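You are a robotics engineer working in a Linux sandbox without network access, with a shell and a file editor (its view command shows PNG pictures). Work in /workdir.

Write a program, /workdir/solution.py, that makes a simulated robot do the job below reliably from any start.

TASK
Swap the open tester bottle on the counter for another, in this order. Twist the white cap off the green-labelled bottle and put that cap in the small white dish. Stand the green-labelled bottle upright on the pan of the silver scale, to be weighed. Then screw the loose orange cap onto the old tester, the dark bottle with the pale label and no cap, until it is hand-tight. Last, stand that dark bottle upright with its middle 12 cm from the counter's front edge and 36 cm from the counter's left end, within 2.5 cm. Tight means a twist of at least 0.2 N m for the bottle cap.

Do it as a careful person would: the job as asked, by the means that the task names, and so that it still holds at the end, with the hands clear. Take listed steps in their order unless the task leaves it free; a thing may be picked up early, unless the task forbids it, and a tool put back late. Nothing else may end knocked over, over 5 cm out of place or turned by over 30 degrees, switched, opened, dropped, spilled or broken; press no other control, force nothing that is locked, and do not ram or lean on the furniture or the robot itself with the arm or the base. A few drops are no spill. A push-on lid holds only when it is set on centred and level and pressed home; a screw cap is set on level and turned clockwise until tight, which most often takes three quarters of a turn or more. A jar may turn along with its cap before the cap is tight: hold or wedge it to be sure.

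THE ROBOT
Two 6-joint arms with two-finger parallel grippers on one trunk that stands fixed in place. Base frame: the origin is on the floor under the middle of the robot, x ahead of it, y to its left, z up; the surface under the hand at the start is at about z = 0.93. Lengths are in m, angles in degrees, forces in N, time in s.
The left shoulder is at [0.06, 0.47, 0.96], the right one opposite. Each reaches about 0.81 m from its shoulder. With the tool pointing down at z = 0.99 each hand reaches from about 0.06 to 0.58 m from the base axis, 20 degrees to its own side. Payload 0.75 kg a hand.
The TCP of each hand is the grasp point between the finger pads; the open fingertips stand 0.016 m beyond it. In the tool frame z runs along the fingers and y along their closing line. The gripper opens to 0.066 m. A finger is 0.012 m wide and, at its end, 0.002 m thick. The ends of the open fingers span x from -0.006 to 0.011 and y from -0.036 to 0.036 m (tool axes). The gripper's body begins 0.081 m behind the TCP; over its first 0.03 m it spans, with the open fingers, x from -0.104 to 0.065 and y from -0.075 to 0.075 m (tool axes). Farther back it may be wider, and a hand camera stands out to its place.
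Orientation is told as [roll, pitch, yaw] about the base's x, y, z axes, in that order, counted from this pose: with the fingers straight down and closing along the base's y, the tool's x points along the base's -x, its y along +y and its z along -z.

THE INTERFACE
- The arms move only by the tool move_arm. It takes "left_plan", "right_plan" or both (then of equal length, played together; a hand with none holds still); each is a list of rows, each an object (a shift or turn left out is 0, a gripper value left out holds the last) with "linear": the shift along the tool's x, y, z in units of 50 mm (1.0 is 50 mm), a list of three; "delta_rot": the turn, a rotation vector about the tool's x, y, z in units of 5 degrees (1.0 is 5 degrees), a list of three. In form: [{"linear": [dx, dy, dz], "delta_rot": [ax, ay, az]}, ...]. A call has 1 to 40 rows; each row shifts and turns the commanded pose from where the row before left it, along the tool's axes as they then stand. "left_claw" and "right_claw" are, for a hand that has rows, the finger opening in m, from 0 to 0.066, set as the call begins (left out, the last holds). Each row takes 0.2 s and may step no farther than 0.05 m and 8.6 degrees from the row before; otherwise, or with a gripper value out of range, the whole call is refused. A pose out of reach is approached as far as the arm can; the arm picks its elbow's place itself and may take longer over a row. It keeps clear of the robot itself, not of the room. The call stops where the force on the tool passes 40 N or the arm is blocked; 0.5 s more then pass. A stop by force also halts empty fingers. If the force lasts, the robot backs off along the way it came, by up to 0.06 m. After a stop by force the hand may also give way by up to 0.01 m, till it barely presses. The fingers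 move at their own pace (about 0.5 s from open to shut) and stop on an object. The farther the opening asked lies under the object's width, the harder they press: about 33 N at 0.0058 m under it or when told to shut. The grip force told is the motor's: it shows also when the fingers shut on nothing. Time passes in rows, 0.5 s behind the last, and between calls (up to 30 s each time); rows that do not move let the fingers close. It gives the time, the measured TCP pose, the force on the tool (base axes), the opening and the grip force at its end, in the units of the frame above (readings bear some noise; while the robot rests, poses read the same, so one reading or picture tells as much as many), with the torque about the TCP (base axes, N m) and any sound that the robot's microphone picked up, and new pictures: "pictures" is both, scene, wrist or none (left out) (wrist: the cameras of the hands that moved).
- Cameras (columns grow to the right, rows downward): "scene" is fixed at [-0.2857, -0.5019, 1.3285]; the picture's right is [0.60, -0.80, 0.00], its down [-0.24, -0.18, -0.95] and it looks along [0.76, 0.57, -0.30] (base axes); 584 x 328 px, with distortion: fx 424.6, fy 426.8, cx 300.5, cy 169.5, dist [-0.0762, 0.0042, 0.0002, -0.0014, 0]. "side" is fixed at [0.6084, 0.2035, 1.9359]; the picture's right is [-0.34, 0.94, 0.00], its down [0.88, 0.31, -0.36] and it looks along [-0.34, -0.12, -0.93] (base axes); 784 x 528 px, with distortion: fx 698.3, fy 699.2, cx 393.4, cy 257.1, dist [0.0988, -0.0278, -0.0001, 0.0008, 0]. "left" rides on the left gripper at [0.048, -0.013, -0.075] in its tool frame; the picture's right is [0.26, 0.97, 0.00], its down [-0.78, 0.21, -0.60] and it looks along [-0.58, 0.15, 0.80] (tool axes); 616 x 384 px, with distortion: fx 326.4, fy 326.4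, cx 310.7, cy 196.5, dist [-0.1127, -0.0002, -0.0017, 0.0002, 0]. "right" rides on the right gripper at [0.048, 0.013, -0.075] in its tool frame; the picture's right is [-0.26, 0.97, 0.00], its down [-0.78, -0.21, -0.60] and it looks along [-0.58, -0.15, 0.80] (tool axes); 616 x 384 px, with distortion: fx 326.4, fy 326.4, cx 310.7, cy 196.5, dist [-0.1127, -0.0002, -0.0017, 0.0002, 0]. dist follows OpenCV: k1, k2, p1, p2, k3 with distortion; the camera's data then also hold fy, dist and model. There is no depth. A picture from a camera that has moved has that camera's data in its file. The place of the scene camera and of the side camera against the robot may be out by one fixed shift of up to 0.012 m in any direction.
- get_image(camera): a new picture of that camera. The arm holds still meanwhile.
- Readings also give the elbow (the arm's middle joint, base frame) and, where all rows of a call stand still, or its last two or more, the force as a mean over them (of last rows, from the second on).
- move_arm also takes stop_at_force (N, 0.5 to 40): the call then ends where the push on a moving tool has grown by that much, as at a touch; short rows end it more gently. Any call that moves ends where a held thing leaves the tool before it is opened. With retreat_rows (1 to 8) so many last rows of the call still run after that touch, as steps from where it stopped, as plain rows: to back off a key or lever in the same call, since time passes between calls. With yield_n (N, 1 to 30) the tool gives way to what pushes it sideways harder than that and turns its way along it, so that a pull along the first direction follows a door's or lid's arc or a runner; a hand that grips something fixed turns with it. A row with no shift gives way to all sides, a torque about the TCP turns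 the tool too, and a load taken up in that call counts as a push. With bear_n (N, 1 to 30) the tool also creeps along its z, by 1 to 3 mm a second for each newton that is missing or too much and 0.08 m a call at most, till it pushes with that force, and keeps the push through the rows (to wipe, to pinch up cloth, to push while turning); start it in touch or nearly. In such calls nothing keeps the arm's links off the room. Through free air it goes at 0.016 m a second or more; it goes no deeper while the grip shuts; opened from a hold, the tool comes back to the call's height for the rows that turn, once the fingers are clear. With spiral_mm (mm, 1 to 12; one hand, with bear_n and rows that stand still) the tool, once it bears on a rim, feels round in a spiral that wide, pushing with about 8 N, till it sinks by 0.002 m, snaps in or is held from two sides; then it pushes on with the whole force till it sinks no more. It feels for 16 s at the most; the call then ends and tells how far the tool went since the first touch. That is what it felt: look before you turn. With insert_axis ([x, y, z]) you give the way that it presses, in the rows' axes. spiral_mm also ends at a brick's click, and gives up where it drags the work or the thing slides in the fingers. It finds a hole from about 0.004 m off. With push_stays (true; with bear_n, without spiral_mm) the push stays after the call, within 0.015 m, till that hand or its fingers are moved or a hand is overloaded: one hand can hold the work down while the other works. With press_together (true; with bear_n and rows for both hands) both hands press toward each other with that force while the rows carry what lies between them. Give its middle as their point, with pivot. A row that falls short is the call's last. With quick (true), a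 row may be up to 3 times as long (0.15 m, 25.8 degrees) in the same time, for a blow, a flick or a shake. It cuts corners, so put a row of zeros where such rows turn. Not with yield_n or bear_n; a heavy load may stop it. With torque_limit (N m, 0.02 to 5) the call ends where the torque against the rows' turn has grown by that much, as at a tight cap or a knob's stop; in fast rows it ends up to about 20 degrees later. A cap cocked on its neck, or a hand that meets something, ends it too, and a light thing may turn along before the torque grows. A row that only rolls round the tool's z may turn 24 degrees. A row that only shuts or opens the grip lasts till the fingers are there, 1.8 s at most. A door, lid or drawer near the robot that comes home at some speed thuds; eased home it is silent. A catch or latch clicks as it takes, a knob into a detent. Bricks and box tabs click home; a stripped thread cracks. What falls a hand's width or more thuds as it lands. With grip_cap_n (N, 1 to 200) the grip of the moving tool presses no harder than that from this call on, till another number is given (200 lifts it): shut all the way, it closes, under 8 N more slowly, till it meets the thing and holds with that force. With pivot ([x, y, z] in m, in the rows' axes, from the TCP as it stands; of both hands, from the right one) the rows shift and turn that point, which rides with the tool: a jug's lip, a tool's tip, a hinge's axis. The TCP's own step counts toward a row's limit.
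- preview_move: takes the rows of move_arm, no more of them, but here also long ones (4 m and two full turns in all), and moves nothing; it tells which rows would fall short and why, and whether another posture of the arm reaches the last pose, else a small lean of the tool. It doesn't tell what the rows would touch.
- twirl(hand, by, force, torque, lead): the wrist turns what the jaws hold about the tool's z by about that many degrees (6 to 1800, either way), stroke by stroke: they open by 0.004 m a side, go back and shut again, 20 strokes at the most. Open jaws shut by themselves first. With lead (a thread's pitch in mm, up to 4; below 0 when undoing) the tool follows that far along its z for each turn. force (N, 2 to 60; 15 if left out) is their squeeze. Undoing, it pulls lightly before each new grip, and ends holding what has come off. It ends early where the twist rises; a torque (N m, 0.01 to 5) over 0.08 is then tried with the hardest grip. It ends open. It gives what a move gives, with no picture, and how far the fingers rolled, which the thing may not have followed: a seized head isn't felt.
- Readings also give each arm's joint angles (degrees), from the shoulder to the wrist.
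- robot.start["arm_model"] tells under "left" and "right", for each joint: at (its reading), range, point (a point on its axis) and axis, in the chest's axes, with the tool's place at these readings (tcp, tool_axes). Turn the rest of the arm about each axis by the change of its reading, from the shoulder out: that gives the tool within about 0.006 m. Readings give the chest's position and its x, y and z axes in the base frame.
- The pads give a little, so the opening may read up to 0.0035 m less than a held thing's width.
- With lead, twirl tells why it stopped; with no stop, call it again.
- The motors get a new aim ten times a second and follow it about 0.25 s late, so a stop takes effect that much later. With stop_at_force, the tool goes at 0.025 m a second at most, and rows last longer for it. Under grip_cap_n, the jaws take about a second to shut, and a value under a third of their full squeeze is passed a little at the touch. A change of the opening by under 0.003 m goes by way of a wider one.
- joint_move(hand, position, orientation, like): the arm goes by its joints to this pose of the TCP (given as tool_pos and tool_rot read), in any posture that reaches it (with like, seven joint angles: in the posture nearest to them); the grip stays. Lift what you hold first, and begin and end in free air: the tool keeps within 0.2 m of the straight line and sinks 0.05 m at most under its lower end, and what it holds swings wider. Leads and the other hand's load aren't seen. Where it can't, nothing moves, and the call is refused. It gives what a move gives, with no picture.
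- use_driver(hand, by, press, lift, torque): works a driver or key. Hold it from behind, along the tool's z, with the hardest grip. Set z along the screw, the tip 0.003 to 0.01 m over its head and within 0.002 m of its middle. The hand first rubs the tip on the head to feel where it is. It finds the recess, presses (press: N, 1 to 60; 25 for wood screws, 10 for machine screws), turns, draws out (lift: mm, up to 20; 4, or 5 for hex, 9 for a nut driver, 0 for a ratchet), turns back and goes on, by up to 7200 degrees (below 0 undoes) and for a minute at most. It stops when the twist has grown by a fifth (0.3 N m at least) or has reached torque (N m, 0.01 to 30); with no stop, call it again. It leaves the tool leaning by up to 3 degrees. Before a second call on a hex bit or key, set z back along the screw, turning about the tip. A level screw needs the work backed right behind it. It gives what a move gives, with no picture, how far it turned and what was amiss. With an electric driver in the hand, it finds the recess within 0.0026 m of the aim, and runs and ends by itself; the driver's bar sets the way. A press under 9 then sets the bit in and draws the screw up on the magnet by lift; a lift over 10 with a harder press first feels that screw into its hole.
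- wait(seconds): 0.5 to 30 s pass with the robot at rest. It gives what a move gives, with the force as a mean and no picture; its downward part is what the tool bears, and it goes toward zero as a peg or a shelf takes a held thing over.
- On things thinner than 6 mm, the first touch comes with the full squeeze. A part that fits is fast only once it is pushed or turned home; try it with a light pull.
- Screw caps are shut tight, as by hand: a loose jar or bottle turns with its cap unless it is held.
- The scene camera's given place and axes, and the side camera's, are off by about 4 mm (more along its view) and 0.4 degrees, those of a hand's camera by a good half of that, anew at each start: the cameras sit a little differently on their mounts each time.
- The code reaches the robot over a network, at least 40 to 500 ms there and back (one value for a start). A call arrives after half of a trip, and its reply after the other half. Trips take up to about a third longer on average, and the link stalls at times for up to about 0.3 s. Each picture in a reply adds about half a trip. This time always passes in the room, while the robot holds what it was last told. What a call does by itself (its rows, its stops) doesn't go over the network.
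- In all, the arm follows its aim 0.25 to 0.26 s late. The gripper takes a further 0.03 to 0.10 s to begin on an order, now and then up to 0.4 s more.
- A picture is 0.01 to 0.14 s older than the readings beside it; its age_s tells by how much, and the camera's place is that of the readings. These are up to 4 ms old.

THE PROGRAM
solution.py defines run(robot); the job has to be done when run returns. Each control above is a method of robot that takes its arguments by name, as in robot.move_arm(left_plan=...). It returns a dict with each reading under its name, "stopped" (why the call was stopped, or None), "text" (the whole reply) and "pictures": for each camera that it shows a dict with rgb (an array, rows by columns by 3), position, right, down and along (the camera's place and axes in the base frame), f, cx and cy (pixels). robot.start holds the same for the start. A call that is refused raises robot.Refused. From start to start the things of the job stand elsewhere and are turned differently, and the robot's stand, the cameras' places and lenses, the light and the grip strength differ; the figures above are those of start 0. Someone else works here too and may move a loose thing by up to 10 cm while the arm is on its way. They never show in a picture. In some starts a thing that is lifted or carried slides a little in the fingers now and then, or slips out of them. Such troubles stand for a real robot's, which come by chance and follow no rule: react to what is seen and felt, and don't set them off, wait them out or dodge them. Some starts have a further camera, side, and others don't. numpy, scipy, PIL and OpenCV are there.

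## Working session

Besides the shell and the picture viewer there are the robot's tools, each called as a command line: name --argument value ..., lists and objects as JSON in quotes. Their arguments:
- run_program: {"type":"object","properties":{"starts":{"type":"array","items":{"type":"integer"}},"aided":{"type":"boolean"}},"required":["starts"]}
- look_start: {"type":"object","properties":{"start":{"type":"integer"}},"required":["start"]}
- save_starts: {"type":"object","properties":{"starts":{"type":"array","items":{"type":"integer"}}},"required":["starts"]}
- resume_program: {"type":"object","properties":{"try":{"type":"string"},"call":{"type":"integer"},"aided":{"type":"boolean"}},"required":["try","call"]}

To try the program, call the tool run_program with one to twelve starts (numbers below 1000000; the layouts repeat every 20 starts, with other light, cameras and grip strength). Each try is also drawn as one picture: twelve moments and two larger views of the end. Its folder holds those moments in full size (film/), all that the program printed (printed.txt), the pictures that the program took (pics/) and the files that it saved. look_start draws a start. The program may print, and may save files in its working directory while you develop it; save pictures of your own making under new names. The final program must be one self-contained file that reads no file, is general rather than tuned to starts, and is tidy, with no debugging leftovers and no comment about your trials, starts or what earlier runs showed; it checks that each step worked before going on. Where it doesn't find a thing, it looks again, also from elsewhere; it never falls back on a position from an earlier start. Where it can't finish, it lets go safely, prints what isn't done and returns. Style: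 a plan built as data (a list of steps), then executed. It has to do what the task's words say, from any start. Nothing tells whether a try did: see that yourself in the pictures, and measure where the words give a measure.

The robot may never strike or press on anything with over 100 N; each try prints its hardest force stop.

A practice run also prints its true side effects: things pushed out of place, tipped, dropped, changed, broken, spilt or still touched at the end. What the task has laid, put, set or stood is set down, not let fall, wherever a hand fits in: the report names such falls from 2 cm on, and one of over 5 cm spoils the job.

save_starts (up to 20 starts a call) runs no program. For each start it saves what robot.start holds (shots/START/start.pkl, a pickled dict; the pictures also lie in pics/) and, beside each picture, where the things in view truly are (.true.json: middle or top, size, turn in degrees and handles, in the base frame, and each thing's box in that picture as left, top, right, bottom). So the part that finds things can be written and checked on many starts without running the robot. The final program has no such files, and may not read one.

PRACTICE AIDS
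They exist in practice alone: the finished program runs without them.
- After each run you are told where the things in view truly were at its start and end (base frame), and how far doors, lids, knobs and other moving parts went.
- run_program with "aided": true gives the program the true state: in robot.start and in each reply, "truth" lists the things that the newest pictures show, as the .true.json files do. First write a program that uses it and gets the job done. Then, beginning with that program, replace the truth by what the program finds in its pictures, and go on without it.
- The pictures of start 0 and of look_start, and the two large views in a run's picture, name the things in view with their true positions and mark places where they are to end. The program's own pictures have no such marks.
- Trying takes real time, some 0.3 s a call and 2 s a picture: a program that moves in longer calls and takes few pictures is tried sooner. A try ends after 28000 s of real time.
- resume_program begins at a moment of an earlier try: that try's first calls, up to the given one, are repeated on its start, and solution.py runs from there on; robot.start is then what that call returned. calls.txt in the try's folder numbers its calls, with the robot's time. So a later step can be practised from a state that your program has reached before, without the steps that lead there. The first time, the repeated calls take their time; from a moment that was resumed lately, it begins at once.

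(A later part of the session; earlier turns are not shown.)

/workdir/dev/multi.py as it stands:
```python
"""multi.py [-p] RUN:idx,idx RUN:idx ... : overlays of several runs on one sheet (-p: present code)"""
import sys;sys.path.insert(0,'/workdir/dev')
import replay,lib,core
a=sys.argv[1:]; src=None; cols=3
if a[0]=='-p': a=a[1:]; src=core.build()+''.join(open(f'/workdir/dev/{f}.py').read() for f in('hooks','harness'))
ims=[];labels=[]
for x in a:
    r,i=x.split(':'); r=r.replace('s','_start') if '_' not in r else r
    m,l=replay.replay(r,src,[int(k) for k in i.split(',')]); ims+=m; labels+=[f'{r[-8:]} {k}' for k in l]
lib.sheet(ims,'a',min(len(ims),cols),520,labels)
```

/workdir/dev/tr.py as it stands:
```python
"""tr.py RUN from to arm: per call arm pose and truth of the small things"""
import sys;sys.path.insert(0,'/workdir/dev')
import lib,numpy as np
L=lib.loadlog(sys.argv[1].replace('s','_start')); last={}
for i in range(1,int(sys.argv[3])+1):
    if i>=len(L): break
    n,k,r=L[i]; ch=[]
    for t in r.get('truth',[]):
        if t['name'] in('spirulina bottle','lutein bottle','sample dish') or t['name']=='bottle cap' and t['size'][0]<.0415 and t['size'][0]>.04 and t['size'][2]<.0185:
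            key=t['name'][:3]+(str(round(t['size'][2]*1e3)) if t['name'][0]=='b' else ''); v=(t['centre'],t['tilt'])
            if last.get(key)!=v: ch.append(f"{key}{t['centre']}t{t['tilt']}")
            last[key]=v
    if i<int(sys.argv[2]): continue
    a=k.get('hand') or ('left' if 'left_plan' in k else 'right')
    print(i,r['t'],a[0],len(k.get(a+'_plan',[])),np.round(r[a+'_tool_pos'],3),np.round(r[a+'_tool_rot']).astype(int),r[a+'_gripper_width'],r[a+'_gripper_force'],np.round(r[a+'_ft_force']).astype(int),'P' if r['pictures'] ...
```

View /workdir/runs/012_start5/film.png

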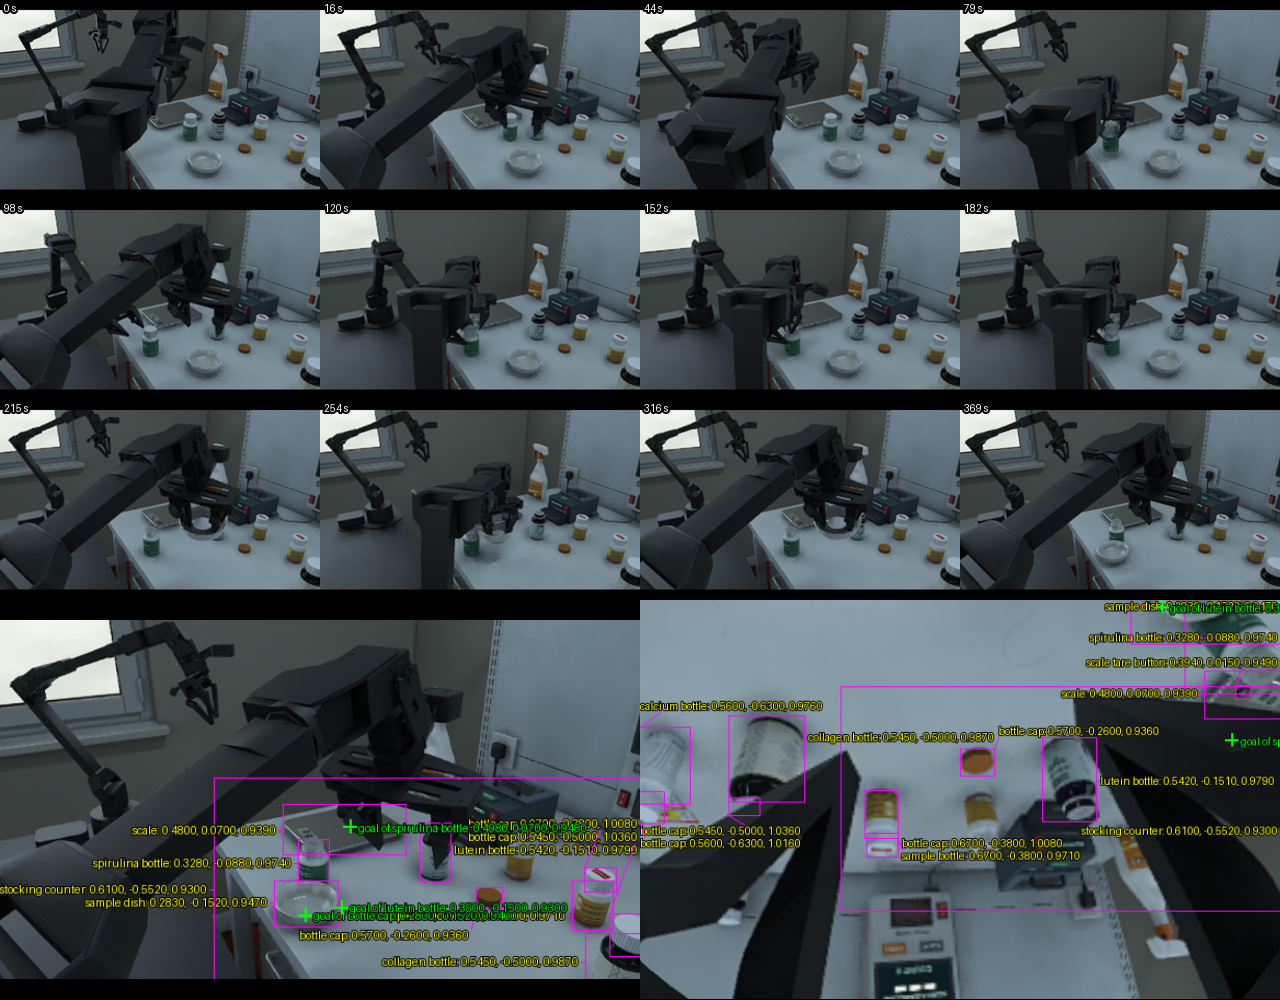

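```bash
cd /workdir; sed -i "s/t\['size'\]\[2\]<.0185:/.0115<t['size'][2]<.0185 and round(t['size'][2]*1e3)!=16:/" dev/tr.py; python3 dev/tr.py 012s12 89 106 | cut -c1-220; python3 dev/multi.py 012s12:98,100,103; grep -h "  tw.* 0\.[0-9]* 0\." runs/012*/dbg.txt | awk '{print NF-2, $(NF-5),$(NF-4),$(NF-3),$(NF-2),$(NF-1),$NF}'; for s in 2 3 4 6 8 9 10 11 12; do grep -B3 "STEP.*screw" runs/012_start$s/dbg.txt | head -3 | sed 's/.*\(dar\)/\1/' | tr '\n' ';' | cut -c1-170; done
```

```text
89 210.9 r 1 [ 0.434 -0.271  1.031] [-1  0 29] 0.0547 0.0 [ 0 -2 -8] P 
90 214.8 r 13 [ 0.294 -0.362  1.149] [ -1 -23  26] 0.0659 0.0 [ 7  5 10]   spi[0.29, -0.124, 0.974]t0
91 218.8 l 23 [ 0.4   -0.013  1.021] [  4 -79 -60] 0.0002 20.7 [-5 10 -3]  stopped in row 16 (left hand): the held thing left the tool; the commanded pose is now the measured one spi[0.381, -0.051, 0.974]t0
92 220.7 l 3 [ 0.399 -0.014  1.021] [  4 -79 -60] 0.0661 0.0 [-4  8 -1]   spi[0.378, -0.054, 0.974]t0
93 222.4 l 4 [0.361 0.039 1.034] [  5 -79 -61] 0.0661 0.0 [ 10 -15  -3]  
94 224.3 l 5 [0.362 0.038 1.11 ] [  8 -79 -63] 0.0661 0.0 [  1  -1 -10]  
95 227.3 l 0 [0.305 0.356 1.17 ] [  2 -23 -26] 0.0661 0.1 [ 3 -3 -6]  
96 228.9 l 3 [0.301 0.361 1.151] [  2 -25 -26] 0.0661 0.2 [ 8 -6 10]  
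97 232.2 r 12 [ 0.316 -0.137  1.141] [ -1 -22  54] 0.0659 0.0 [ -8 -12 -12]  
98 233.2 r 1 [ 0.316 -0.136  1.142] [ -1 -22  54] 0.0659 0.1 [ -8 -11 -11] P 
99 236.1 r 8 [ 0.207 -0.075  1.146] [ -1 -22  71] 0.0659 0.1 [ -4 -14 -12]  
100 237.2 r 1 [ 0.207 -0.075  1.146] [ -1 -22  71] 0.0659 0.1 [ -4 -13 -11] P 
101 241.7 r 16 [ 0.298 -0.361  1.148] [ -1 -22  26] 0.0659 0.0 [9 4 8]  
102 246.7 l 20 [ 0.356 -0.02   1.085] [  2 -26 -60] 0.0661 0.2 [ 16 -26  11]   spi[0.366, -0.106, 0.974]t0
103 247.8 l 1 [ 0.356 -0.019  1.085] [  2 -26 -60] 0.0661 0.0 [ 14 -25  10] P  spi[0.365, -0.108, 0.974]t0
104 249.6 l 2 [ 0.357 -0.018  1.082] [  2 -26 -60] 0.0661 0.1 [ 15 -23   9]  
105 251.9 l 7 [ 0.336 -0.058  1.074] [  2 -36 -63] 0.0661 0.1 [ 14 -25   8]  
106 253.1 l 1 [ 0.336 -0.058  1.074] [  2 -36 -63] 0.0661 0.0 [ 12 -24   7] P 
32 0.12 0.1 0.29 0.32 0.31 0.47
32 0.03 0.06 0.28 0.29 0.37 0.43
31 0.07 0.09 0.12 0.36 0.39 0.46
50 0.06 0.09 0.23 0.36 0.41 0.42
32 0.11 0.08 0.26 0.33 0.36 0.42
32 0.07 0.1 0.26 0.31 0.41 0.47
31 0.07 0.08 0.1 0.29 0.37 0.47
31 0.1 0.09 0.09 0.26 0.34 0.42
32 0.11 0.13 0.28 0.37 0.41 0.49
dar*^ -7,-2,1 | ora*^ -6,-1,1;dar*^ -7,-1,1 | ora*^ -6,-1,1;dar*^ -6,-2,1 | ora*^ -6,-1,1 t1;
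dar*^ -1,1,1 | ora*^ -2,1,0 t1;dar*^ -1,1,1 | ora*^ -2,0,1 t1;dar*^ -1,1,0 | ora*^ -2,1,0 t1;
dar*^ -6,0,1 | ora*^ -7,0,1 t1;dar*^ -6,0,1 | ora*^ -6,-1,1;dar*^ -5,-1,0 | ora*^ -7,-1,1;
dar*^ 2,-1,1 | ora*^ 0,-1,2;dar*^ 2,-1,1 | ora*^ 1,-1,1;dar*^ 2,0,1 t1 | ora*^ 2,-1,0 t1;
dar*^ 3,0,0 | ora*^ 1,0,0;dar*^ 2,0,0 | ora*^ 1,0,0;dar*^ 2,-1,0 | ora*^ 1,0,0 t1;
dar*^ -5,-1,2 | ora*^ -6,-2,3;dar*^ -5,-1,2 | ora*^ -6,-2,1;dar*^ -5,-2,1 | ora*^ -5,-1,1;
dar*^ 0,-7,0 | ora*^ -1,-7,-1 t1;dar*^ 0,-8,4 | ora*^ -1,-7,3 t1;dar*^ 1,-8,3 t1 | ora*^ -1,-7,2 t1;
dar*^ -4,0,-1 t1 | ora*^ -5,-1,0 t1;dar*^ -3,-1,-1 t1 | ora*^ -5,-1,-1 t1;dar*^ -3,-1,0 | ora*^ -4,-1,0 t1;
dar*^ 2,1,0 t1 | ora*^ 2,0,0;dar*^ 2,1,0 t1 | ora*^ 2,0,0;dar*^ 2,1,0 | ora*^ 2,0,0 t1;98 gre q0.02 n3/50 dar q0.65 n29/34 whi q0.67 n8/8 ora q0.87 n39/40 dis q0.80 n16/16 sca q0.82 n49/53 cou q0.90 n35/35
100 gre q0.01 n1/50 dar q0.65 n10/10 sca q0.71 n43/51 cou q0.88 n29/29
103 gre q0.01 n1/36 dar q0.69 n67/86 whi q0.90 n36/36 ora q0.82 n38/40 dis q0.74 n36/37 sca q0.67 n13/14 cou q0.71 n10/10
```

View /workdir/v/a.png

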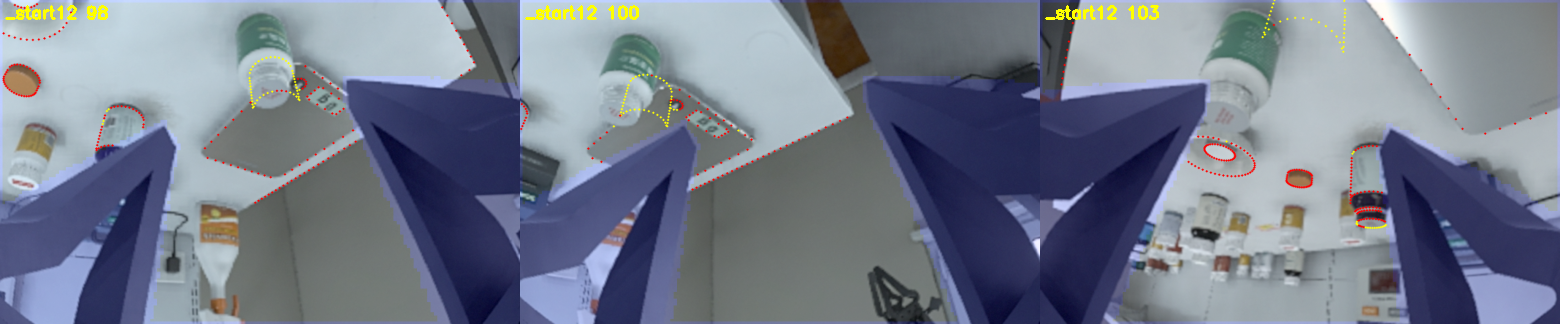

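```bash
cd /workdir; wc -l src/*.py; cat src/a_head.py src/b_shapes.py
```

```text
   73 src/a_head.py
  231 src/b_shapes.py
  292 src/c_est.py
  256 src/d_arm.py
  243 src/e_world.py
  233 src/f_hands.py
  316 src/g_job.py
 1644 total
"""Swap the tester bottle: uncap and weigh the green bottle, cap the dark one and stand it in its place.

One hand holds a bottle from the side while the other turns its cap from above. The arms' readings are
off by some degrees, so the outlines of the things, of the counter and of the fingers are fitted to
every picture, and one least-squares estimate gives both their places and the arms' true poses.
Lengths are in m and angles in radians, unless a name or a call says degrees.
"""
from dataclasses import dataclass, field, replace
from typing import Callable

import cv2
import numpy as np
from scipy.ndimage import binary_closing, distance_transform_edt
from scipy.spatial.distance import cdist
from scipy.spatial.transform import Rotation

COUNTER_Z = 0.93
GOAL_FROM_FRONT, GOAL_FROM_LEFT = 0.12, 0.36
DEG = np.pi / 180
EX, EY, EZ = np.eye(3)
TOOL_DOWN = np.diag([-1.0, 1.0, -1.0])


class Trouble(Exception):
    """A step did not work out."""


def turn(vector):
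    return cv2.Rodrigues(np.asarray(vector, float))[0]


def turn_of(matrix):
    return Rotation.from_matrix(matrix).as_rotvec()


def norm(vector):
    return np.linalg.norm(vector, axis=-1)


def unit(vector):
    return vector / np.maximum(norm(vector), 1e-12)[..., None]


def squared_up(matrix):
    u, _, v = np.linalg.svd(matrix)
    return u @ v


def composed(outer, inner):
    """Poses are (axes, origin); `inner` is given in the axes of `outer`."""
    return outer[0] @ inner[0], outer[1] + outer[0] @ inner[1]


def seen_from(outer, pose):
    return outer[0].T @ pose[0], (pose[1] - outer[1]) @ outer[0]


def bearing(vector):
    return np.arctan2(vector[1], vector[0])


def level(angle):
    """The level unit vector(s) at that bearing."""
    return np.stack([np.cos(angle), np.sin(angle), np.zeros_like(angle)], -1)


def wrapped(angle):
    return (angle + np.pi) % (2 * np.pi) - np.pi


def apart(a, b):
    """The level distance between two points."""
    return norm((np.asarray(a) - b)[..., :2])


# ---------------------------------------------------------------- what the things look like

LIGHT, GREEN, WARM = range(3)  # picture channels: brightness, green less red, red less blue
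EDGE = np.dtype([("at", float, 3), ("along", float, 3), ("out", float, 3), ("channel", int), ("step", float), ("signed", bool)])
NO_EDGE = np.zeros(0, EDGE)
STEEP = 74  # degrees: a wall seen from higher up than this shows no edges


def edge_points(at, along, out, channel, step, signed=True):
    """Outline points. Going the way of `out`, the channel changes by about `step`."""
    points = np.zeros(len(at), EDGE)
    points["at"], points["along"], points["out"] = at, along, out
    points["channel"], points["step"], points["signed"] = channel, step, signed
    return points


def straight(a, b, out, channel, step, count, signed=True):
    a, b = np.array(a, float), np.array(b, float)
    return edge_points(np.linspace(a, b, count), unit(b - a), out, channel, step, signed)


def arc(middle, radius, angles, out, channel, step, signed=True):
    radial = level(angles)
    return edge_points(middle + radius * radial, level(angles + np.pi / 2), radial if out is None else out,
                       channel, step, signed)


@dataclass
class Ring:
    """An edge round a body's axis, which shows from between two elevations (degrees).

    Of a "near" ring the side toward the eye shows, and its step is counted upward. Of a "far" one the
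    other side shows, of a "whole" one both, and their steps are counted outward.
    """
    part: str
    z: float
    radius: float
    channel: int
    step: float
    views: tuple = (-90, STEEP)
    signed: bool = True

    def outline(self, eye):
        facing, distance = bearing(eye), norm(eye[:2])
        half = np.arccos(min(self.radius / distance, 1))
        if not self.views[0] <= np.degrees(np.arctan2(eye[2] - self.z, max(distance - self.radius, 0))) <= self.views[1]:
            return NO_EDGE
        middle, span, count, out = {"near": (0, 0.85 * half, 14, EZ), "far": (np.pi, 0.93 * (np.pi - half), 20, None),
                                    "whole": (np.pi, 0.97 * np.pi, 26 + int(self.radius / 0.002), None)}[self.part]
        angles = facing + middle + np.linspace(-span, span, count)
        return arc(self.z * EZ, self.radius, angles, out, self.channel, self.step, self.signed)


@dataclass
class Shape:
    """A body of revolution about its z axis, with its foot at the origin.

    profile: (z, radius) of the body.
    walls: (z from, z to, radius, channel, step) of silhouettes.
    marks: outline points that do not depend on the view.
    noise: how well the outline is known, in pixels.
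    """
    profile: list = field(default_factory=list)
    rings: list = field(default_factory=list)
    walls: list = field(default_factory=list)
    marks: list = field(default_factory=list)
    noise: float = 1.2

    @property
    def height(self):
        return self.profile[-1][0]

    @property
    def radius(self):
        return max(r for _, r in self.profile)

    def topped(self, other, z):
        """This shape with another one on it at that height."""
        return Shape([p for p in self.profile if p[0] < z] + [(z + a, r) for a, r in other.profile],
                     self.rings + [replace(ring, z=ring.z + z) for ring in other.rings],
                     self.walls + [(z + a, z + b, *rest) for a, b, *rest in other.walls])

    def holds(self, points, margin=0.0006):
        if not self.profile:
            return np.zeros(points.shape[:-1], bool)
        zs, radii = np.transpose(self.profile)
        z = points[..., 2]
        return (z > margin) & (z < zs[-1] - margin) & (norm(points[..., :2]) < np.interp(z, zs, radii) - margin)

    def skin(self):
        """Points on the body, for telling how near it comes to others."""
        return np.vstack([z * EZ + r * level(np.linspace(0, 2 * np.pi, 12, endpoint=False)) for z, r in self.profile])

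    def gap(self, points):
        """How far the nearest of these points is from the body."""
        zs = np.linspace(0, self.height, 12)
        beside = np.maximum(norm(points[:, None, :2]) - np.interp(zs, *np.transpose(self.profile)), 0)
        return np.hypot(beside, points[:, 2:] - zs).min()

    def outline(self, eye):
        """The outline seen from `eye`, both in the shape's own axes."""
        parts, distance = [NO_EDGE, *self.marks] + [ring.outline(eye) for ring in self.rings], norm(eye[:2])
        for low, high, radius, channel, step in self.walls:
            if distance > radius and np.arctan2(eye[2] - high, distance - radius) < STEEP * DEG:
                count = 2 + int((high - low) / 0.005)
                parts += [straight(radius * side + low * EZ, radius * side + high * EZ, side, channel, step, count)
                          for side in level(bearing(eye) + np.array([-1, 1]) * np.arccos(radius / distance))]
        return np.concatenate(parts)


def rectangle(middle, half_x, half_y, channel, step, count, signed=True, part=0.8):
    sides = [(EX * half_x, EY * half_y), (-EX * half_x, EY * half_y), (EY * half_y, EX * half_x), (-EY * half_y, EX * half_x)]
    return [straight(middle + out - part * along, middle + out + part * along, unit(out), channel, step, count, signed)
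            for out, along in sides]


BELOW, ABOVE, OVERHEAD = (-90, 0), (8, STEEP), (STEEP, 90)

WHITE_CAP = Shape([(0, 0.0205), (0.018, 0.0205)], [Ring("whole", 0.0174, 0.0204, LIGHT, 0.07, (8, 90), signed=False)])
GREEN_BODY = Shape([(0, 0.024), (0.003, 0.026), (0.060, 0.026), (0.068, 0.017), (0.088, 0.017)],
                   [Ring("near", 0.0033, 0.0257, GREEN, 0.13), Ring("near", 0.0575, 0.0256, GREEN, -0.15)],
                   [(0.006, 0.054, 0.026, GREEN, -0.09)])
WHITE_CAP_Z = 0.074
GREEN_CAPPED = GREEN_BODY.topped(WHITE_CAP, WHITE_CAP_Z)

ORANGE_CAP = Shape([(0, 0.0203), (0.0125, 0.0203)],
                   [Ring("near", 0.0008, 0.0200, WARM, 0.22, ABOVE), Ring("far", 0.0121, 0.0201, WARM, -0.27, ABOVE),
                    Ring("whole", 0.0121, 0.0201, WARM, -0.22, OVERHEAD),
                    Ring("near", 0.0, 0.0195, WARM, 0.13, BELOW), Ring("near", 0.0119, 0.0197, WARM, -0.25, BELOW)],
                   [(0.003, 0.010, 0.0200, WARM, -0.22)])
# The dark bottle: its label's two edges and the white flange under its thread; open, the flange's top and the pale seal.
DARK_BODY = Shape([(0, 0.024), (0.003, 0.0253), (0.072, 0.0253), (0.083, 0.017), (0.097, 0.017)],
                  [Ring("near", 0.0045, 0.0251, LIGHT, 0.3), Ring("near", 0.0667, 0.0253, LIGHT, -0.4, (-90, 82)),
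                   Ring("near", 0.0838, 0.0197, LIGHT, 0.35, (-90, 82)), Ring("near", 0.0859, 0.0198, LIGHT, -0.28, BELOW)],
                  [(0.068, 0.072, 0.0251, LIGHT, 0.4), (0.008, 0.061, 0.0253, GREEN, -0.035)])
DARK_OPEN = Shape(DARK_BODY.profile,
                  DARK_BODY.rings + [Ring("near", 0.0862, 0.0169, LIGHT, -0.35, (8, 65)), Ring("near", 0.0964, 0.0172, LIGHT, 0.35, (8, 65)),
                                     Ring("far", 0.0966, 0.0172, LIGHT, -0.15, (8, 90)), Ring("near", 0.0966, 0.0166, LIGHT, 0.12, BELOW)],
                  DARK_BODY.walls)
ORANGE_CAP_Z = 0.0885
DARK_CAPPED = DARK_BODY.topped(ORANGE_CAP, ORANGE_CAP_Z)


class Bowl(Shape):
    def holds(self, points, margin=0.0006):
        """What lies in it is in plain view."""
        return np.zeros(points.shape[:-1], bool)


DISH = Bowl([(0, 0.028), (0.012, 0.040), (0.034, 0.0495)], [Ring("whole", 0.034, 0.0495, WARM, -0.04, (8, 90))], noise=3.5)
DISH_FLOOR = 0.007


class Scale(Shape):
    def gap(self, points):
        return norm(np.maximum(np.c_[abs(points[:, :2]) - SCALE_HALF, points[:, 2] - SCALE_TOP], 0)).min()


SCALE_TOP, SCALE_HALF, PAN_MIDDLE = 0.018, np.array([0.110, 0.085]), np.array([0.018, 0, 0.018])
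TARE_AT = np.array([-0.086, -0.055, 0.0194])
TARE_RING = np.linspace(0, 2 * np.pi, 14, endpoint=False)
TARE_KEY = Shape(marks=[arc(TARE_AT * EZ, 0.009, TARE_RING, None, LIGHT, 0.3)])
SCALE = Scale(marks=[arc(TARE_AT, 0.009, TARE_RING, None, LIGHT, 0.3),
                     *rectangle(np.array([-0.0865, 0, SCALE_TOP]), 0.012, 0.030, GREEN, -0.06, 4),
                     *rectangle(SCALE_TOP * EZ, *(SCALE_HALF - 0.001), LIGHT, 0.12, 10, signed=False)], noise=2.5)

# The counter's origin is its front left corner; its top lies ahead and to the right of that.
FRONT_EDGE = straight((0, -0.01, 0), (0, -0.9, 0), -EX, LIGHT, -0.4, 60)
LEFT_EDGE = straight((0.01, 0, 0), (0.5, 0, 0), EY, LIGHT, -0.4, 40)


CELL = 0.008
CELLS = np.stack(np.meshgrid(np.arange(0, 0.56, CELL), np.arange(0, -1.0, -CELL), [0.0], indexing="ij"), -1)[:, :, 0]
CLUTTER_HEIGHT = 0.12


class Counter(Shape):
    """The counter's edges, and for each cell of its top the room up to whatever else stands there."""
    room = np.ones(CELLS.shape[:2])

    def gap(self, points):
        cells = np.clip(np.round(points[:, :2] * [1, -1] / CELL).astype(int), 0, np.array(self.room.shape) - 1)
        return np.hypot(self.room[cells[:, 0], cells[:, 1]], np.maximum(points[:, 2] - CLUTTER_HEIGHT, 0)).min()

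    def outline(self, eye):
        """An edge counts only where its face, which would pass for it, is turned away."""
        return np.concatenate([NO_EDGE] + [FRONT_EDGE] * int(eye[0] > -0.02) + [LEFT_EDGE] * int(eye[1] < 0.02))


def block_points(*spans):
    return np.stack(np.meshgrid(*(np.linspace(a, b, 2 + int((b - a) / 0.025)) for a, b in spans)), -1).reshape(-1, 3)


# The gripper's body in the tool's axes: the rail, the hand camera, the block opposite to it and the wrist.
HAND_BODY = np.vstack([block_points((-0.025, 0.025), (-0.075, 0.075), (-0.105, -0.081)),
                       block_points((0.04, 0.065), (-0.02, 0.02), (-0.095, -0.072)),
                       block_points((-0.11, -0.062), (-0.022, 0.022), (-0.124, -0.1)),
                       block_points((-0.036, 0.036), (-0.036, 0.036), (-0.2, -0.126))])


class Fingers(Shape):
    """Both fingers at an opening, in the tool's axes."""
    Z = [-0.085, -0.066, -0.058, -0.045, 0.0155]
    BACK = [-0.025, -0.025, -0.028, -0.023, -0.001]
    FRONT = [0.022, 0.026, 0.033, 0.023, 0.0085]
    INNER = [0.006, 0.006, 0.005, 0.004, 0.0]
    OUTER = [0.030, 0.028, 0.027, 0.027, 0.002]

    def __init__(self, opening):
        super().__init__()
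        self.half = opening / 2
        for side in (-1, 1):
            def at(x, y, z):
                return x, side * (y + self.half), z
            self.marks += [straight(at(-0.00235, 0.00014, 0.012), at(-0.01954, 0.00488, -0.035), -EX, LIGHT, 0.5, 12),
                           straight(at(0.00918, 0.00358, 0.012), at(0.01402, 0.01370, -0.012), side * EY, LIGHT, 0.5, 8),
                           straight(at(0.0, -0.00015, 0.01544), at(0.006, -0.00015, 0.01544), EZ, LIGHT, 0.5, 4)]

    def skin(self):
        """Points on the fingers' backs and on the gripper's body."""
        zs = np.linspace(-0.066, self.Z[-1], 7)
        back, front, outer = (np.interp(zs, self.Z, v) for v in (self.BACK, self.FRONT, self.OUTER))
        return np.vstack([HAND_BODY] + [np.c_[x, side * (outer + self.half), zs] for x in (back, front) for side in (-1, 1)])

    def holds(self, points, margin=0.0006):
        x, y, z = points[..., 0], abs(points[..., 1]) - self.half, points[..., 2]
        back, front, inner, outer = (np.interp(z, self.Z, v) for v in (self.BACK, self.FRONT, self.INNER, self.OUTER))
        return ((z > self.Z[0]) & (z < self.Z[-1] - margin) & (x > back + margin) & (x < front - margin)
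                & (y > inner + margin) & (y < outer - margin))
```

```bash
cd /workdir; cat src/c_est.py
```

```text
# ---------------------------------------------------------------- the joint estimate

class Belief:
    """A Gaussian belief about all unknowns: the arms' and cameras' errors and the places of things."""

    def __init__(self):
        self.x, self.mean, self.weight = np.zeros(0), np.zeros(0), np.zeros((0, 0))

    def add(self, spreads):
        """New unknowns around zero; gives their indices."""
        old, count = len(self.x), len(spreads)
        self.x, self.mean = np.r_[self.x, np.zeros(count)], np.r_[self.mean, np.zeros(count)]
        self.weight = np.pad(self.weight, (0, count))
        self.weight[old:, old:] = np.diag(np.maximum(spreads, 1e-6) ** -2.0)
        return np.arange(old, old + count)

    def fit(self, sightings, tolerance, keep=False):
        """Robust Gauss-Newton steps; with `keep` the sightings become part of the belief."""
        for _ in range(4):
            weight, pull = self.weight.copy(), self.weight @ (self.mean - self.x)
            for sighting in sightings:
                misses, slopes, index = sighting.linearised()
                trust = sighting.strength / sighting.shape.noise ** 2 / (1 + (misses / tolerance) ** 2)
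                np.add.at(weight, np.ix_(index, index), slopes.T @ (slopes * trust[:, None]))
                np.add.at(pull, index, -slopes.T @ (misses * trust))
            self.x = self.x + np.linalg.solve(weight, pull)
        if keep:
            self.mean, self.weight = self.x.copy(), weight


class Frame:
    """A pose within a parent frame (or the base frame), with six unknowns: a small turn and a shift."""

    def __init__(self, belief, axes, origin, index, parent=None):
        self.belief, self.axes, self.origin, self.index, self.parent = belief, axes, np.array(origin, float), index, parent

    def within(self, parent):
        return Frame(self.belief, self.axes, self.origin, self.index, parent)

    def local(self):
        x = self.belief.x[self.index]
        return turn(x[:3]) @ self.axes, self.origin + x[3:]

    def pose(self):
        return self.chain()[:2]

    def chain(self):
        """Axes, origin, the unknowns it depends on, and the twist about the base's origin for each."""
        outer, start, index, twists = self.parent.chain() if self.parent else (np.eye(3), 0, [], np.zeros((0, 6)))
        axes, origin = self.local()
        origin = start + outer @ origin
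        own = np.block([[outer.T, np.cross(origin, outer.T)], [np.zeros((3, 3)), outer.T]])
        return outer @ axes, origin, np.r_[index, self.index].astype(int), np.vstack([twists, own])


class HandFrame:
    """The true pose of a hand at one moment: its joints' readings, the arm's errors and a little play."""

    def __init__(self, arm):
        self.arm, self.joints, self.opening = arm, arm.joints, arm.opening
        self.play = arm.belief.add(JOINT_PLAY)
        self.index = np.r_[arm.errors, self.play]
        self.basis = np.hstack([arm.error_basis(self.joints), np.eye(6)])

    def pose(self):
        return self.chain()[:2]

    def chain(self):
        axes, origin, spins, pivots = self.arm.forward(self.joints + self.basis @ self.arm.belief.x[self.index])
        return axes, origin, self.index, self.basis.T @ np.hstack([spins, np.cross(pivots, spins)])


def sample(image, pixels):
    pixels = pixels.astype(np.float32)
    return cv2.remap(image, pixels[..., 0], pixels[..., 1], cv2.INTER_LINEAR)


class Picture:
    """One picture with its camera's frame, and the search for outlines in it."""

    def __init__(self, shot, frame):
        self.frame, self.rgb = frame, shot["rgb"]
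        self.focal = np.array([shot["f"], shot.get("fy", shot["f"])])
        self.centre = np.array([shot["cx"], shot["cy"]])
        self.bend = np.array(shot.get("dist", np.zeros(5)), float)
        colours = self.rgb.astype(np.float32)
        light = colours.mean(2)
        colours /= np.maximum(np.median(colours[light >= np.percentile(light, 75)], 0), 1)
        red, green, blue = np.moveaxis(colours, 2, 0)
        self.channels = [colours.mean(2), green - red, red - blue]
        self.slopes = {blur: [self.slope(c, blur) for c in self.channels] for blur in (0.8, 1.8)}
        self.clear = np.pad(np.ones(np.array(light.shape) - 6, np.float32), 3)
        self.solids = []

    @staticmethod
    def slope(channel, blur):
        """The gradient, scaled so that a sharp step gives about its height."""
        smooth = cv2.GaussianBlur(channel, (0, 0), blur)
        gain = 2.5 * np.hypot(blur, 1.0) / 8
        return np.dstack([cv2.Sobel(smooth, cv2.CV_32F, 1, 0), cv2.Sobel(smooth, cv2.CV_32F, 0, 1)]) * np.float32(gain)

    def pixels(self, seen):
        """Where points, given in the camera's axes, show; those out of view go far outside."""
        depth = np.maximum(seen[..., 2], 1e-3)
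        x, y = seen[..., 0] / depth, seen[..., 1] / depth
        k1, k2, p1, p2, k3 = self.bend
        r2 = x * x + y * y
        gain = 1 + r2 * (k1 + r2 * (k2 + r2 * k3))
        bent = np.stack([x * gain + 2 * p1 * x * y + p2 * (r2 + 2 * x * x),
                         y * gain + p1 * (r2 + 2 * y * y) + 2 * p2 * x * y], -1)
        return np.where(r2[..., None] < 2.4, bent * self.focal + self.centre, -1e4)

    def relative(self, pose):
        """A pose in the camera's axes."""
        return seen_from(self.frame.pose(), pose)

    def mask(self, shape, pose):
        """Leave out the part of the picture that this solid, close to the lens, covers."""
        axes, origin = self.relative(pose)
        height, width = self.clear.shape
        grid = np.mgrid[2:height:4, 2:width:4][::-1].transpose(1, 2, 0).astype(float)
        lens = np.array([[self.focal[0], 0, self.centre[0]], [0, self.focal[1], self.centre[1]], [0, 0, 1]])
        flat = cv2.undistortPoints(grid.reshape(-1, 1, 2), lens, self.bend).reshape(grid.shape)
        rays = np.dstack([flat, np.ones(grid.shape[:2])])
        covered = np.zeros(grid.shape[:2], bool)
        for depth in np.arange(0.015, 0.115, 0.002):
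            covered |= shape.holds((rays * depth - origin) @ axes, -0.0008)
        covered = cv2.resize(covered.astype(np.uint8), (width, height), interpolation=cv2.INTER_NEAREST)
        self.clear = self.clear * (1 - cv2.dilate(covered, np.ones((5, 5), np.uint8)))

    def plain(self, points):
        """Which of these points show, and as a plain, pale surface."""
        light, green, warm = (cv2.GaussianBlur(channel, (0, 0), 1.5) for channel in self.channels)
        plain = (norm(self.slopes[1.8][LIGHT]) < 0.06) & (light > 0.55) & (np.hypot(green, warm) < 0.05) & (self.clear > 0.5)
        plain = cv2.morphologyEx(plain.astype(np.uint8), cv2.MORPH_OPEN, np.ones((21, 21), np.uint8))
        return sample(plain.astype(np.float32), self.pixels(self.relative((np.eye(3), points))[1])) > 0.9

    def outline(self, shape, pose, own=None):
        """The outline points of a shape at that pose which no solid hides."""
        axes, origin = pose
        eye = self.frame.pose()[1]
        points = shape.outline((eye - origin) @ axes)
        at = points["at"] @ axes.T + origin
        steps = np.minimum(np.r_[0.002:0.02:0.002, 0.02:0.22:0.006], norm(eye - at)[:, None])
        rays = at[:, None] + unit(eye - at)[:, None] * steps[..., None]
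        shown = np.ones(len(at), bool)
        for solid, (turned, base) in [(shape, pose)] + [(s, p) for name, s, p in self.solids if name != own]:
            shown &= ~solid.holds((rays - base) @ turned).any(1)
        return points[shown]

    def place(self, points, pose):
        """Camera coordinates, pixels and outward normals of outline points."""
        axes, origin = self.relative(pose)
        seen = points["at"] @ axes.T + origin
        pixels = self.pixels(seen)
        along = unit(self.pixels(seen + 1e-4 * points["along"] @ axes.T) - pixels)
        normals = along[:, ::-1] * [-1, 1]
        outward = self.pixels(seen + 1e-4 * points["out"] @ axes.T) - pixels
        return seen, pixels, normals * np.sign((outward * normals).sum(1))[:, None]

    def response(self, points, pixels, normals, blur):
        """How well each pixel (one row a point) looks like that point's edge; 1 is as expected."""
        slope = np.zeros(pixels.shape, np.float32)
        for channel in set(points["channel"]):
            rows = points["channel"] == channel
            slope[rows] = sample(self.slopes[blur][channel], pixels[rows])
        across = (slope[..., 0] * normals[:, :1] + slope[..., 1] * normals[:, 1:]) * np.sign(points["step"])[:, None]
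        along = slope[..., 0] * normals[:, 1:] - slope[..., 1] * normals[:, :1]
        return np.where(points["signed"][:, None], across, abs(across)) / abs(points["step"])[:, None], \
            abs(along) / abs(points["step"])[:, None]

    def scores(self, points, pose, shifts, masked=True):
        """How well the outline fits at each of these shifts (base axes)."""
        seen, _, normals = self.place(points, pose)
        pixels = self.pixels(seen[:, None] + (shifts @ self.frame.pose()[0])[None])
        across, along = self.response(points, pixels, normals, 1.8)
        clear = sample(self.clear, pixels) if masked else np.ones(across.shape)
        return (np.clip(across - along, 0, 1) * clear).sum(0) / (clear.sum(0) + 0.35 * (1 - clear).sum(0) + 3)

    def nudged(self, shape, pose, reach, own=None, masked=True):
        """The pose shifted, by up to `reach` along each of the base's axes, to where the shape fits best."""
        points = self.outline(shape, pose, own)
        if not len(points):
            return pose
        step = max(2.5 * norm(self.relative(pose)[1]) / self.focal[0], 0.001)
        shifts = np.stack(np.meshgrid(*(np.linspace(-r, r, 1 + 2 * int(r / step + 0.5)) for r in reach)), -1).reshape(-1, 3)
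        scores = self.scores(points[::1 + len(points) // 80], pose, shifts, masked)
        return pose[0], pose[1] + shifts[(scores - 0.03 * norm(shifts) / max(reach)).argmax()]

    def search(self, shape, pose, reach, own=None):
        """The best places for a shape within a level reach (x, y) of a pose, as (score, pose)."""
        axes, middle = pose
        eye = self.frame.pose()[1]
        counts = np.ceil(np.asarray(reach) / 0.03).astype(int)
        half = reach / counts
        found = []
        for cell in np.ndindex(*counts):
            origin = middle + np.r_[(2 * np.array(cell) + 1 - counts) * half, 0]
            pixel = self.pixels(self.relative((axes, origin))[1])
            if (abs(pixel - self.centre) > self.centre + 0.09 * self.focal / norm(origin - eye)).any():
                continue
            points = self.outline(shape, (axes, origin), own)
            if len(points) < 10:
                continue
            points = points[::1 + len(points) // 60]
            step = max(2.5 * norm(origin - eye) / self.focal[0], 0.0008)
            x, y = np.meshgrid(*(np.linspace(-h, h, 2 + int(2 * h / step)) for h in half))
            shifts = np.c_[x.ravel(), y.ravel(), np.zeros(x.size)]
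            scores = self.scores(points, (axes, origin), shifts)
            found.append((scores.max(), (axes, origin + shifts[scores.argmax()])))
        return sorted(found, key=lambda f: -f[0])


class Sighting:
    """A shape's outline points matched to edges in one picture."""

    def __init__(self, picture, shape, name, frame=None, masked=True):
        self.picture, self.shape, self.name, self.frame, self.masked = picture, shape, name, frame, masked
        self.quality, self.count, self.pose = 0.0, 0, None

    @property
    def sure(self):
        return self.quality > 0.42 and self.count >= 16

    @property
    def weight(self):
        return self.quality ** 2 * self.count

    def match(self, reach, pose=None):
        """Find each point's edge within `reach` pixels of where the pose puts it."""
        picture, pose = self.picture, pose or self.frame.pose()
        points = picture.outline(self.shape, pose, self.name)
        _, pixels, normals = picture.place(points, pose)
        shown = (pixels > 3).all(1) & (pixels < np.array(picture.clear.shape[::-1]) - 4).all(1)
        if self.masked and shown.any():
            shown &= sample(picture.clear, pixels[None])[0] > 0.9
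        points, pixels, normals = points[shown], pixels[shown], normals[shown]
        self.points, self.edges, self.normals, self.strength = points, pixels, normals, np.zeros(len(points))
        self.quality, self.count, self.shown = 0.0, 0, len(points)
        if not len(points):
            return self
        offsets = np.arange(-reach - 0.5, reach + 0.6, 0.5)
        across, along = picture.response(points, pixels[:, None] + normals[:, None] * offsets[:, None], normals, 0.8)
        before, here, after = across[:, :-2], across[:, 1:-1], across[:, 2:]
        peaks = np.where((here >= before) & (here > after) & (here > 1.2 * along[:, 1:-1]), np.minimum(here, 1), 0)
        best = np.arange(len(points)), (peaks * np.exp(-0.5 * (offsets[1:-1] / reach) ** 2)).argmax(1)
        bow = np.minimum(before[best] - 2 * here[best] + after[best], -1e-6)
        offset = offsets[1:-1][best[1]] + np.clip(0.25 * (before[best] - after[best]) / bow, -0.25, 0.25)
        self.edges = pixels + normals * offset[:, None]
        self.strength = np.where(peaks[best] > 0.3, peaks[best], 0)
        close = self.strength * (abs(offset) < 1.6)
        self.count, self.quality = int((close > 0).sum()), close.sum() / (len(points) + 4)
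        return self

    def slopes(self, pose):
        """Each point's miss in pixels, and how it changes with a twist about the base's origin."""
        axes, origin = self.picture.frame.pose()
        at = self.points["at"] @ pose[0].T + pose[1]
        seen = (at - origin) @ axes
        pixels = self.picture.pixels(seen)
        change = (self.picture.pixels(seen[:, None] + 1e-5 * axes) - pixels[:, None]) / 1e-5
        gradient = (change * self.normals[:, None]).sum(2)
        return ((pixels - self.edges) * self.normals).sum(1), np.hstack([np.cross(at, gradient), gradient])

    def misfit(self):
        """By how many pixels the outline, as the belief has it, mostly misses the edges."""
        return np.percentile(abs(self.slopes(self.frame.pose())[0][self.strength > 0]), 70)

    def linearised(self):
        axes, origin, index, twists = self.frame.chain()
        _, _, camera_index, camera_twists = self.picture.frame.chain()
        misses, slopes = self.slopes((axes, origin))
        return misses, slopes @ np.vstack([twists, -camera_twists]).T, np.r_[index, camera_index]

    def snap(self, pose, spreads, reaches=(5, 3, 2)):
        """Fit the pose to this picture alone, within these spreads of turn and shift."""
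        axes, origin = pose
        moved = np.zeros(6)
        for reach in reaches:
            self.match(reach, (axes, origin))
            for _ in range(2):
                misses, slopes = self.slopes((axes, origin))
                slopes[:, :3] -= np.cross(origin, slopes[:, 3:])
                trust = self.strength / (1 + (misses / (0.35 * reach)) ** 2)
                prior = np.maximum(spreads, 1e-6) ** -2.0
                step = np.linalg.solve(slopes.T @ (slopes * trust[:, None]) + np.diag(prior),
                                       -slopes.T @ (misses * trust) - prior * moved)
                axes, origin, moved = turn(step[:3]) @ axes, origin + step[3:], moved + step
        self.pose = axes, origin
        return self.match(reaches[-1], self.pose)
```

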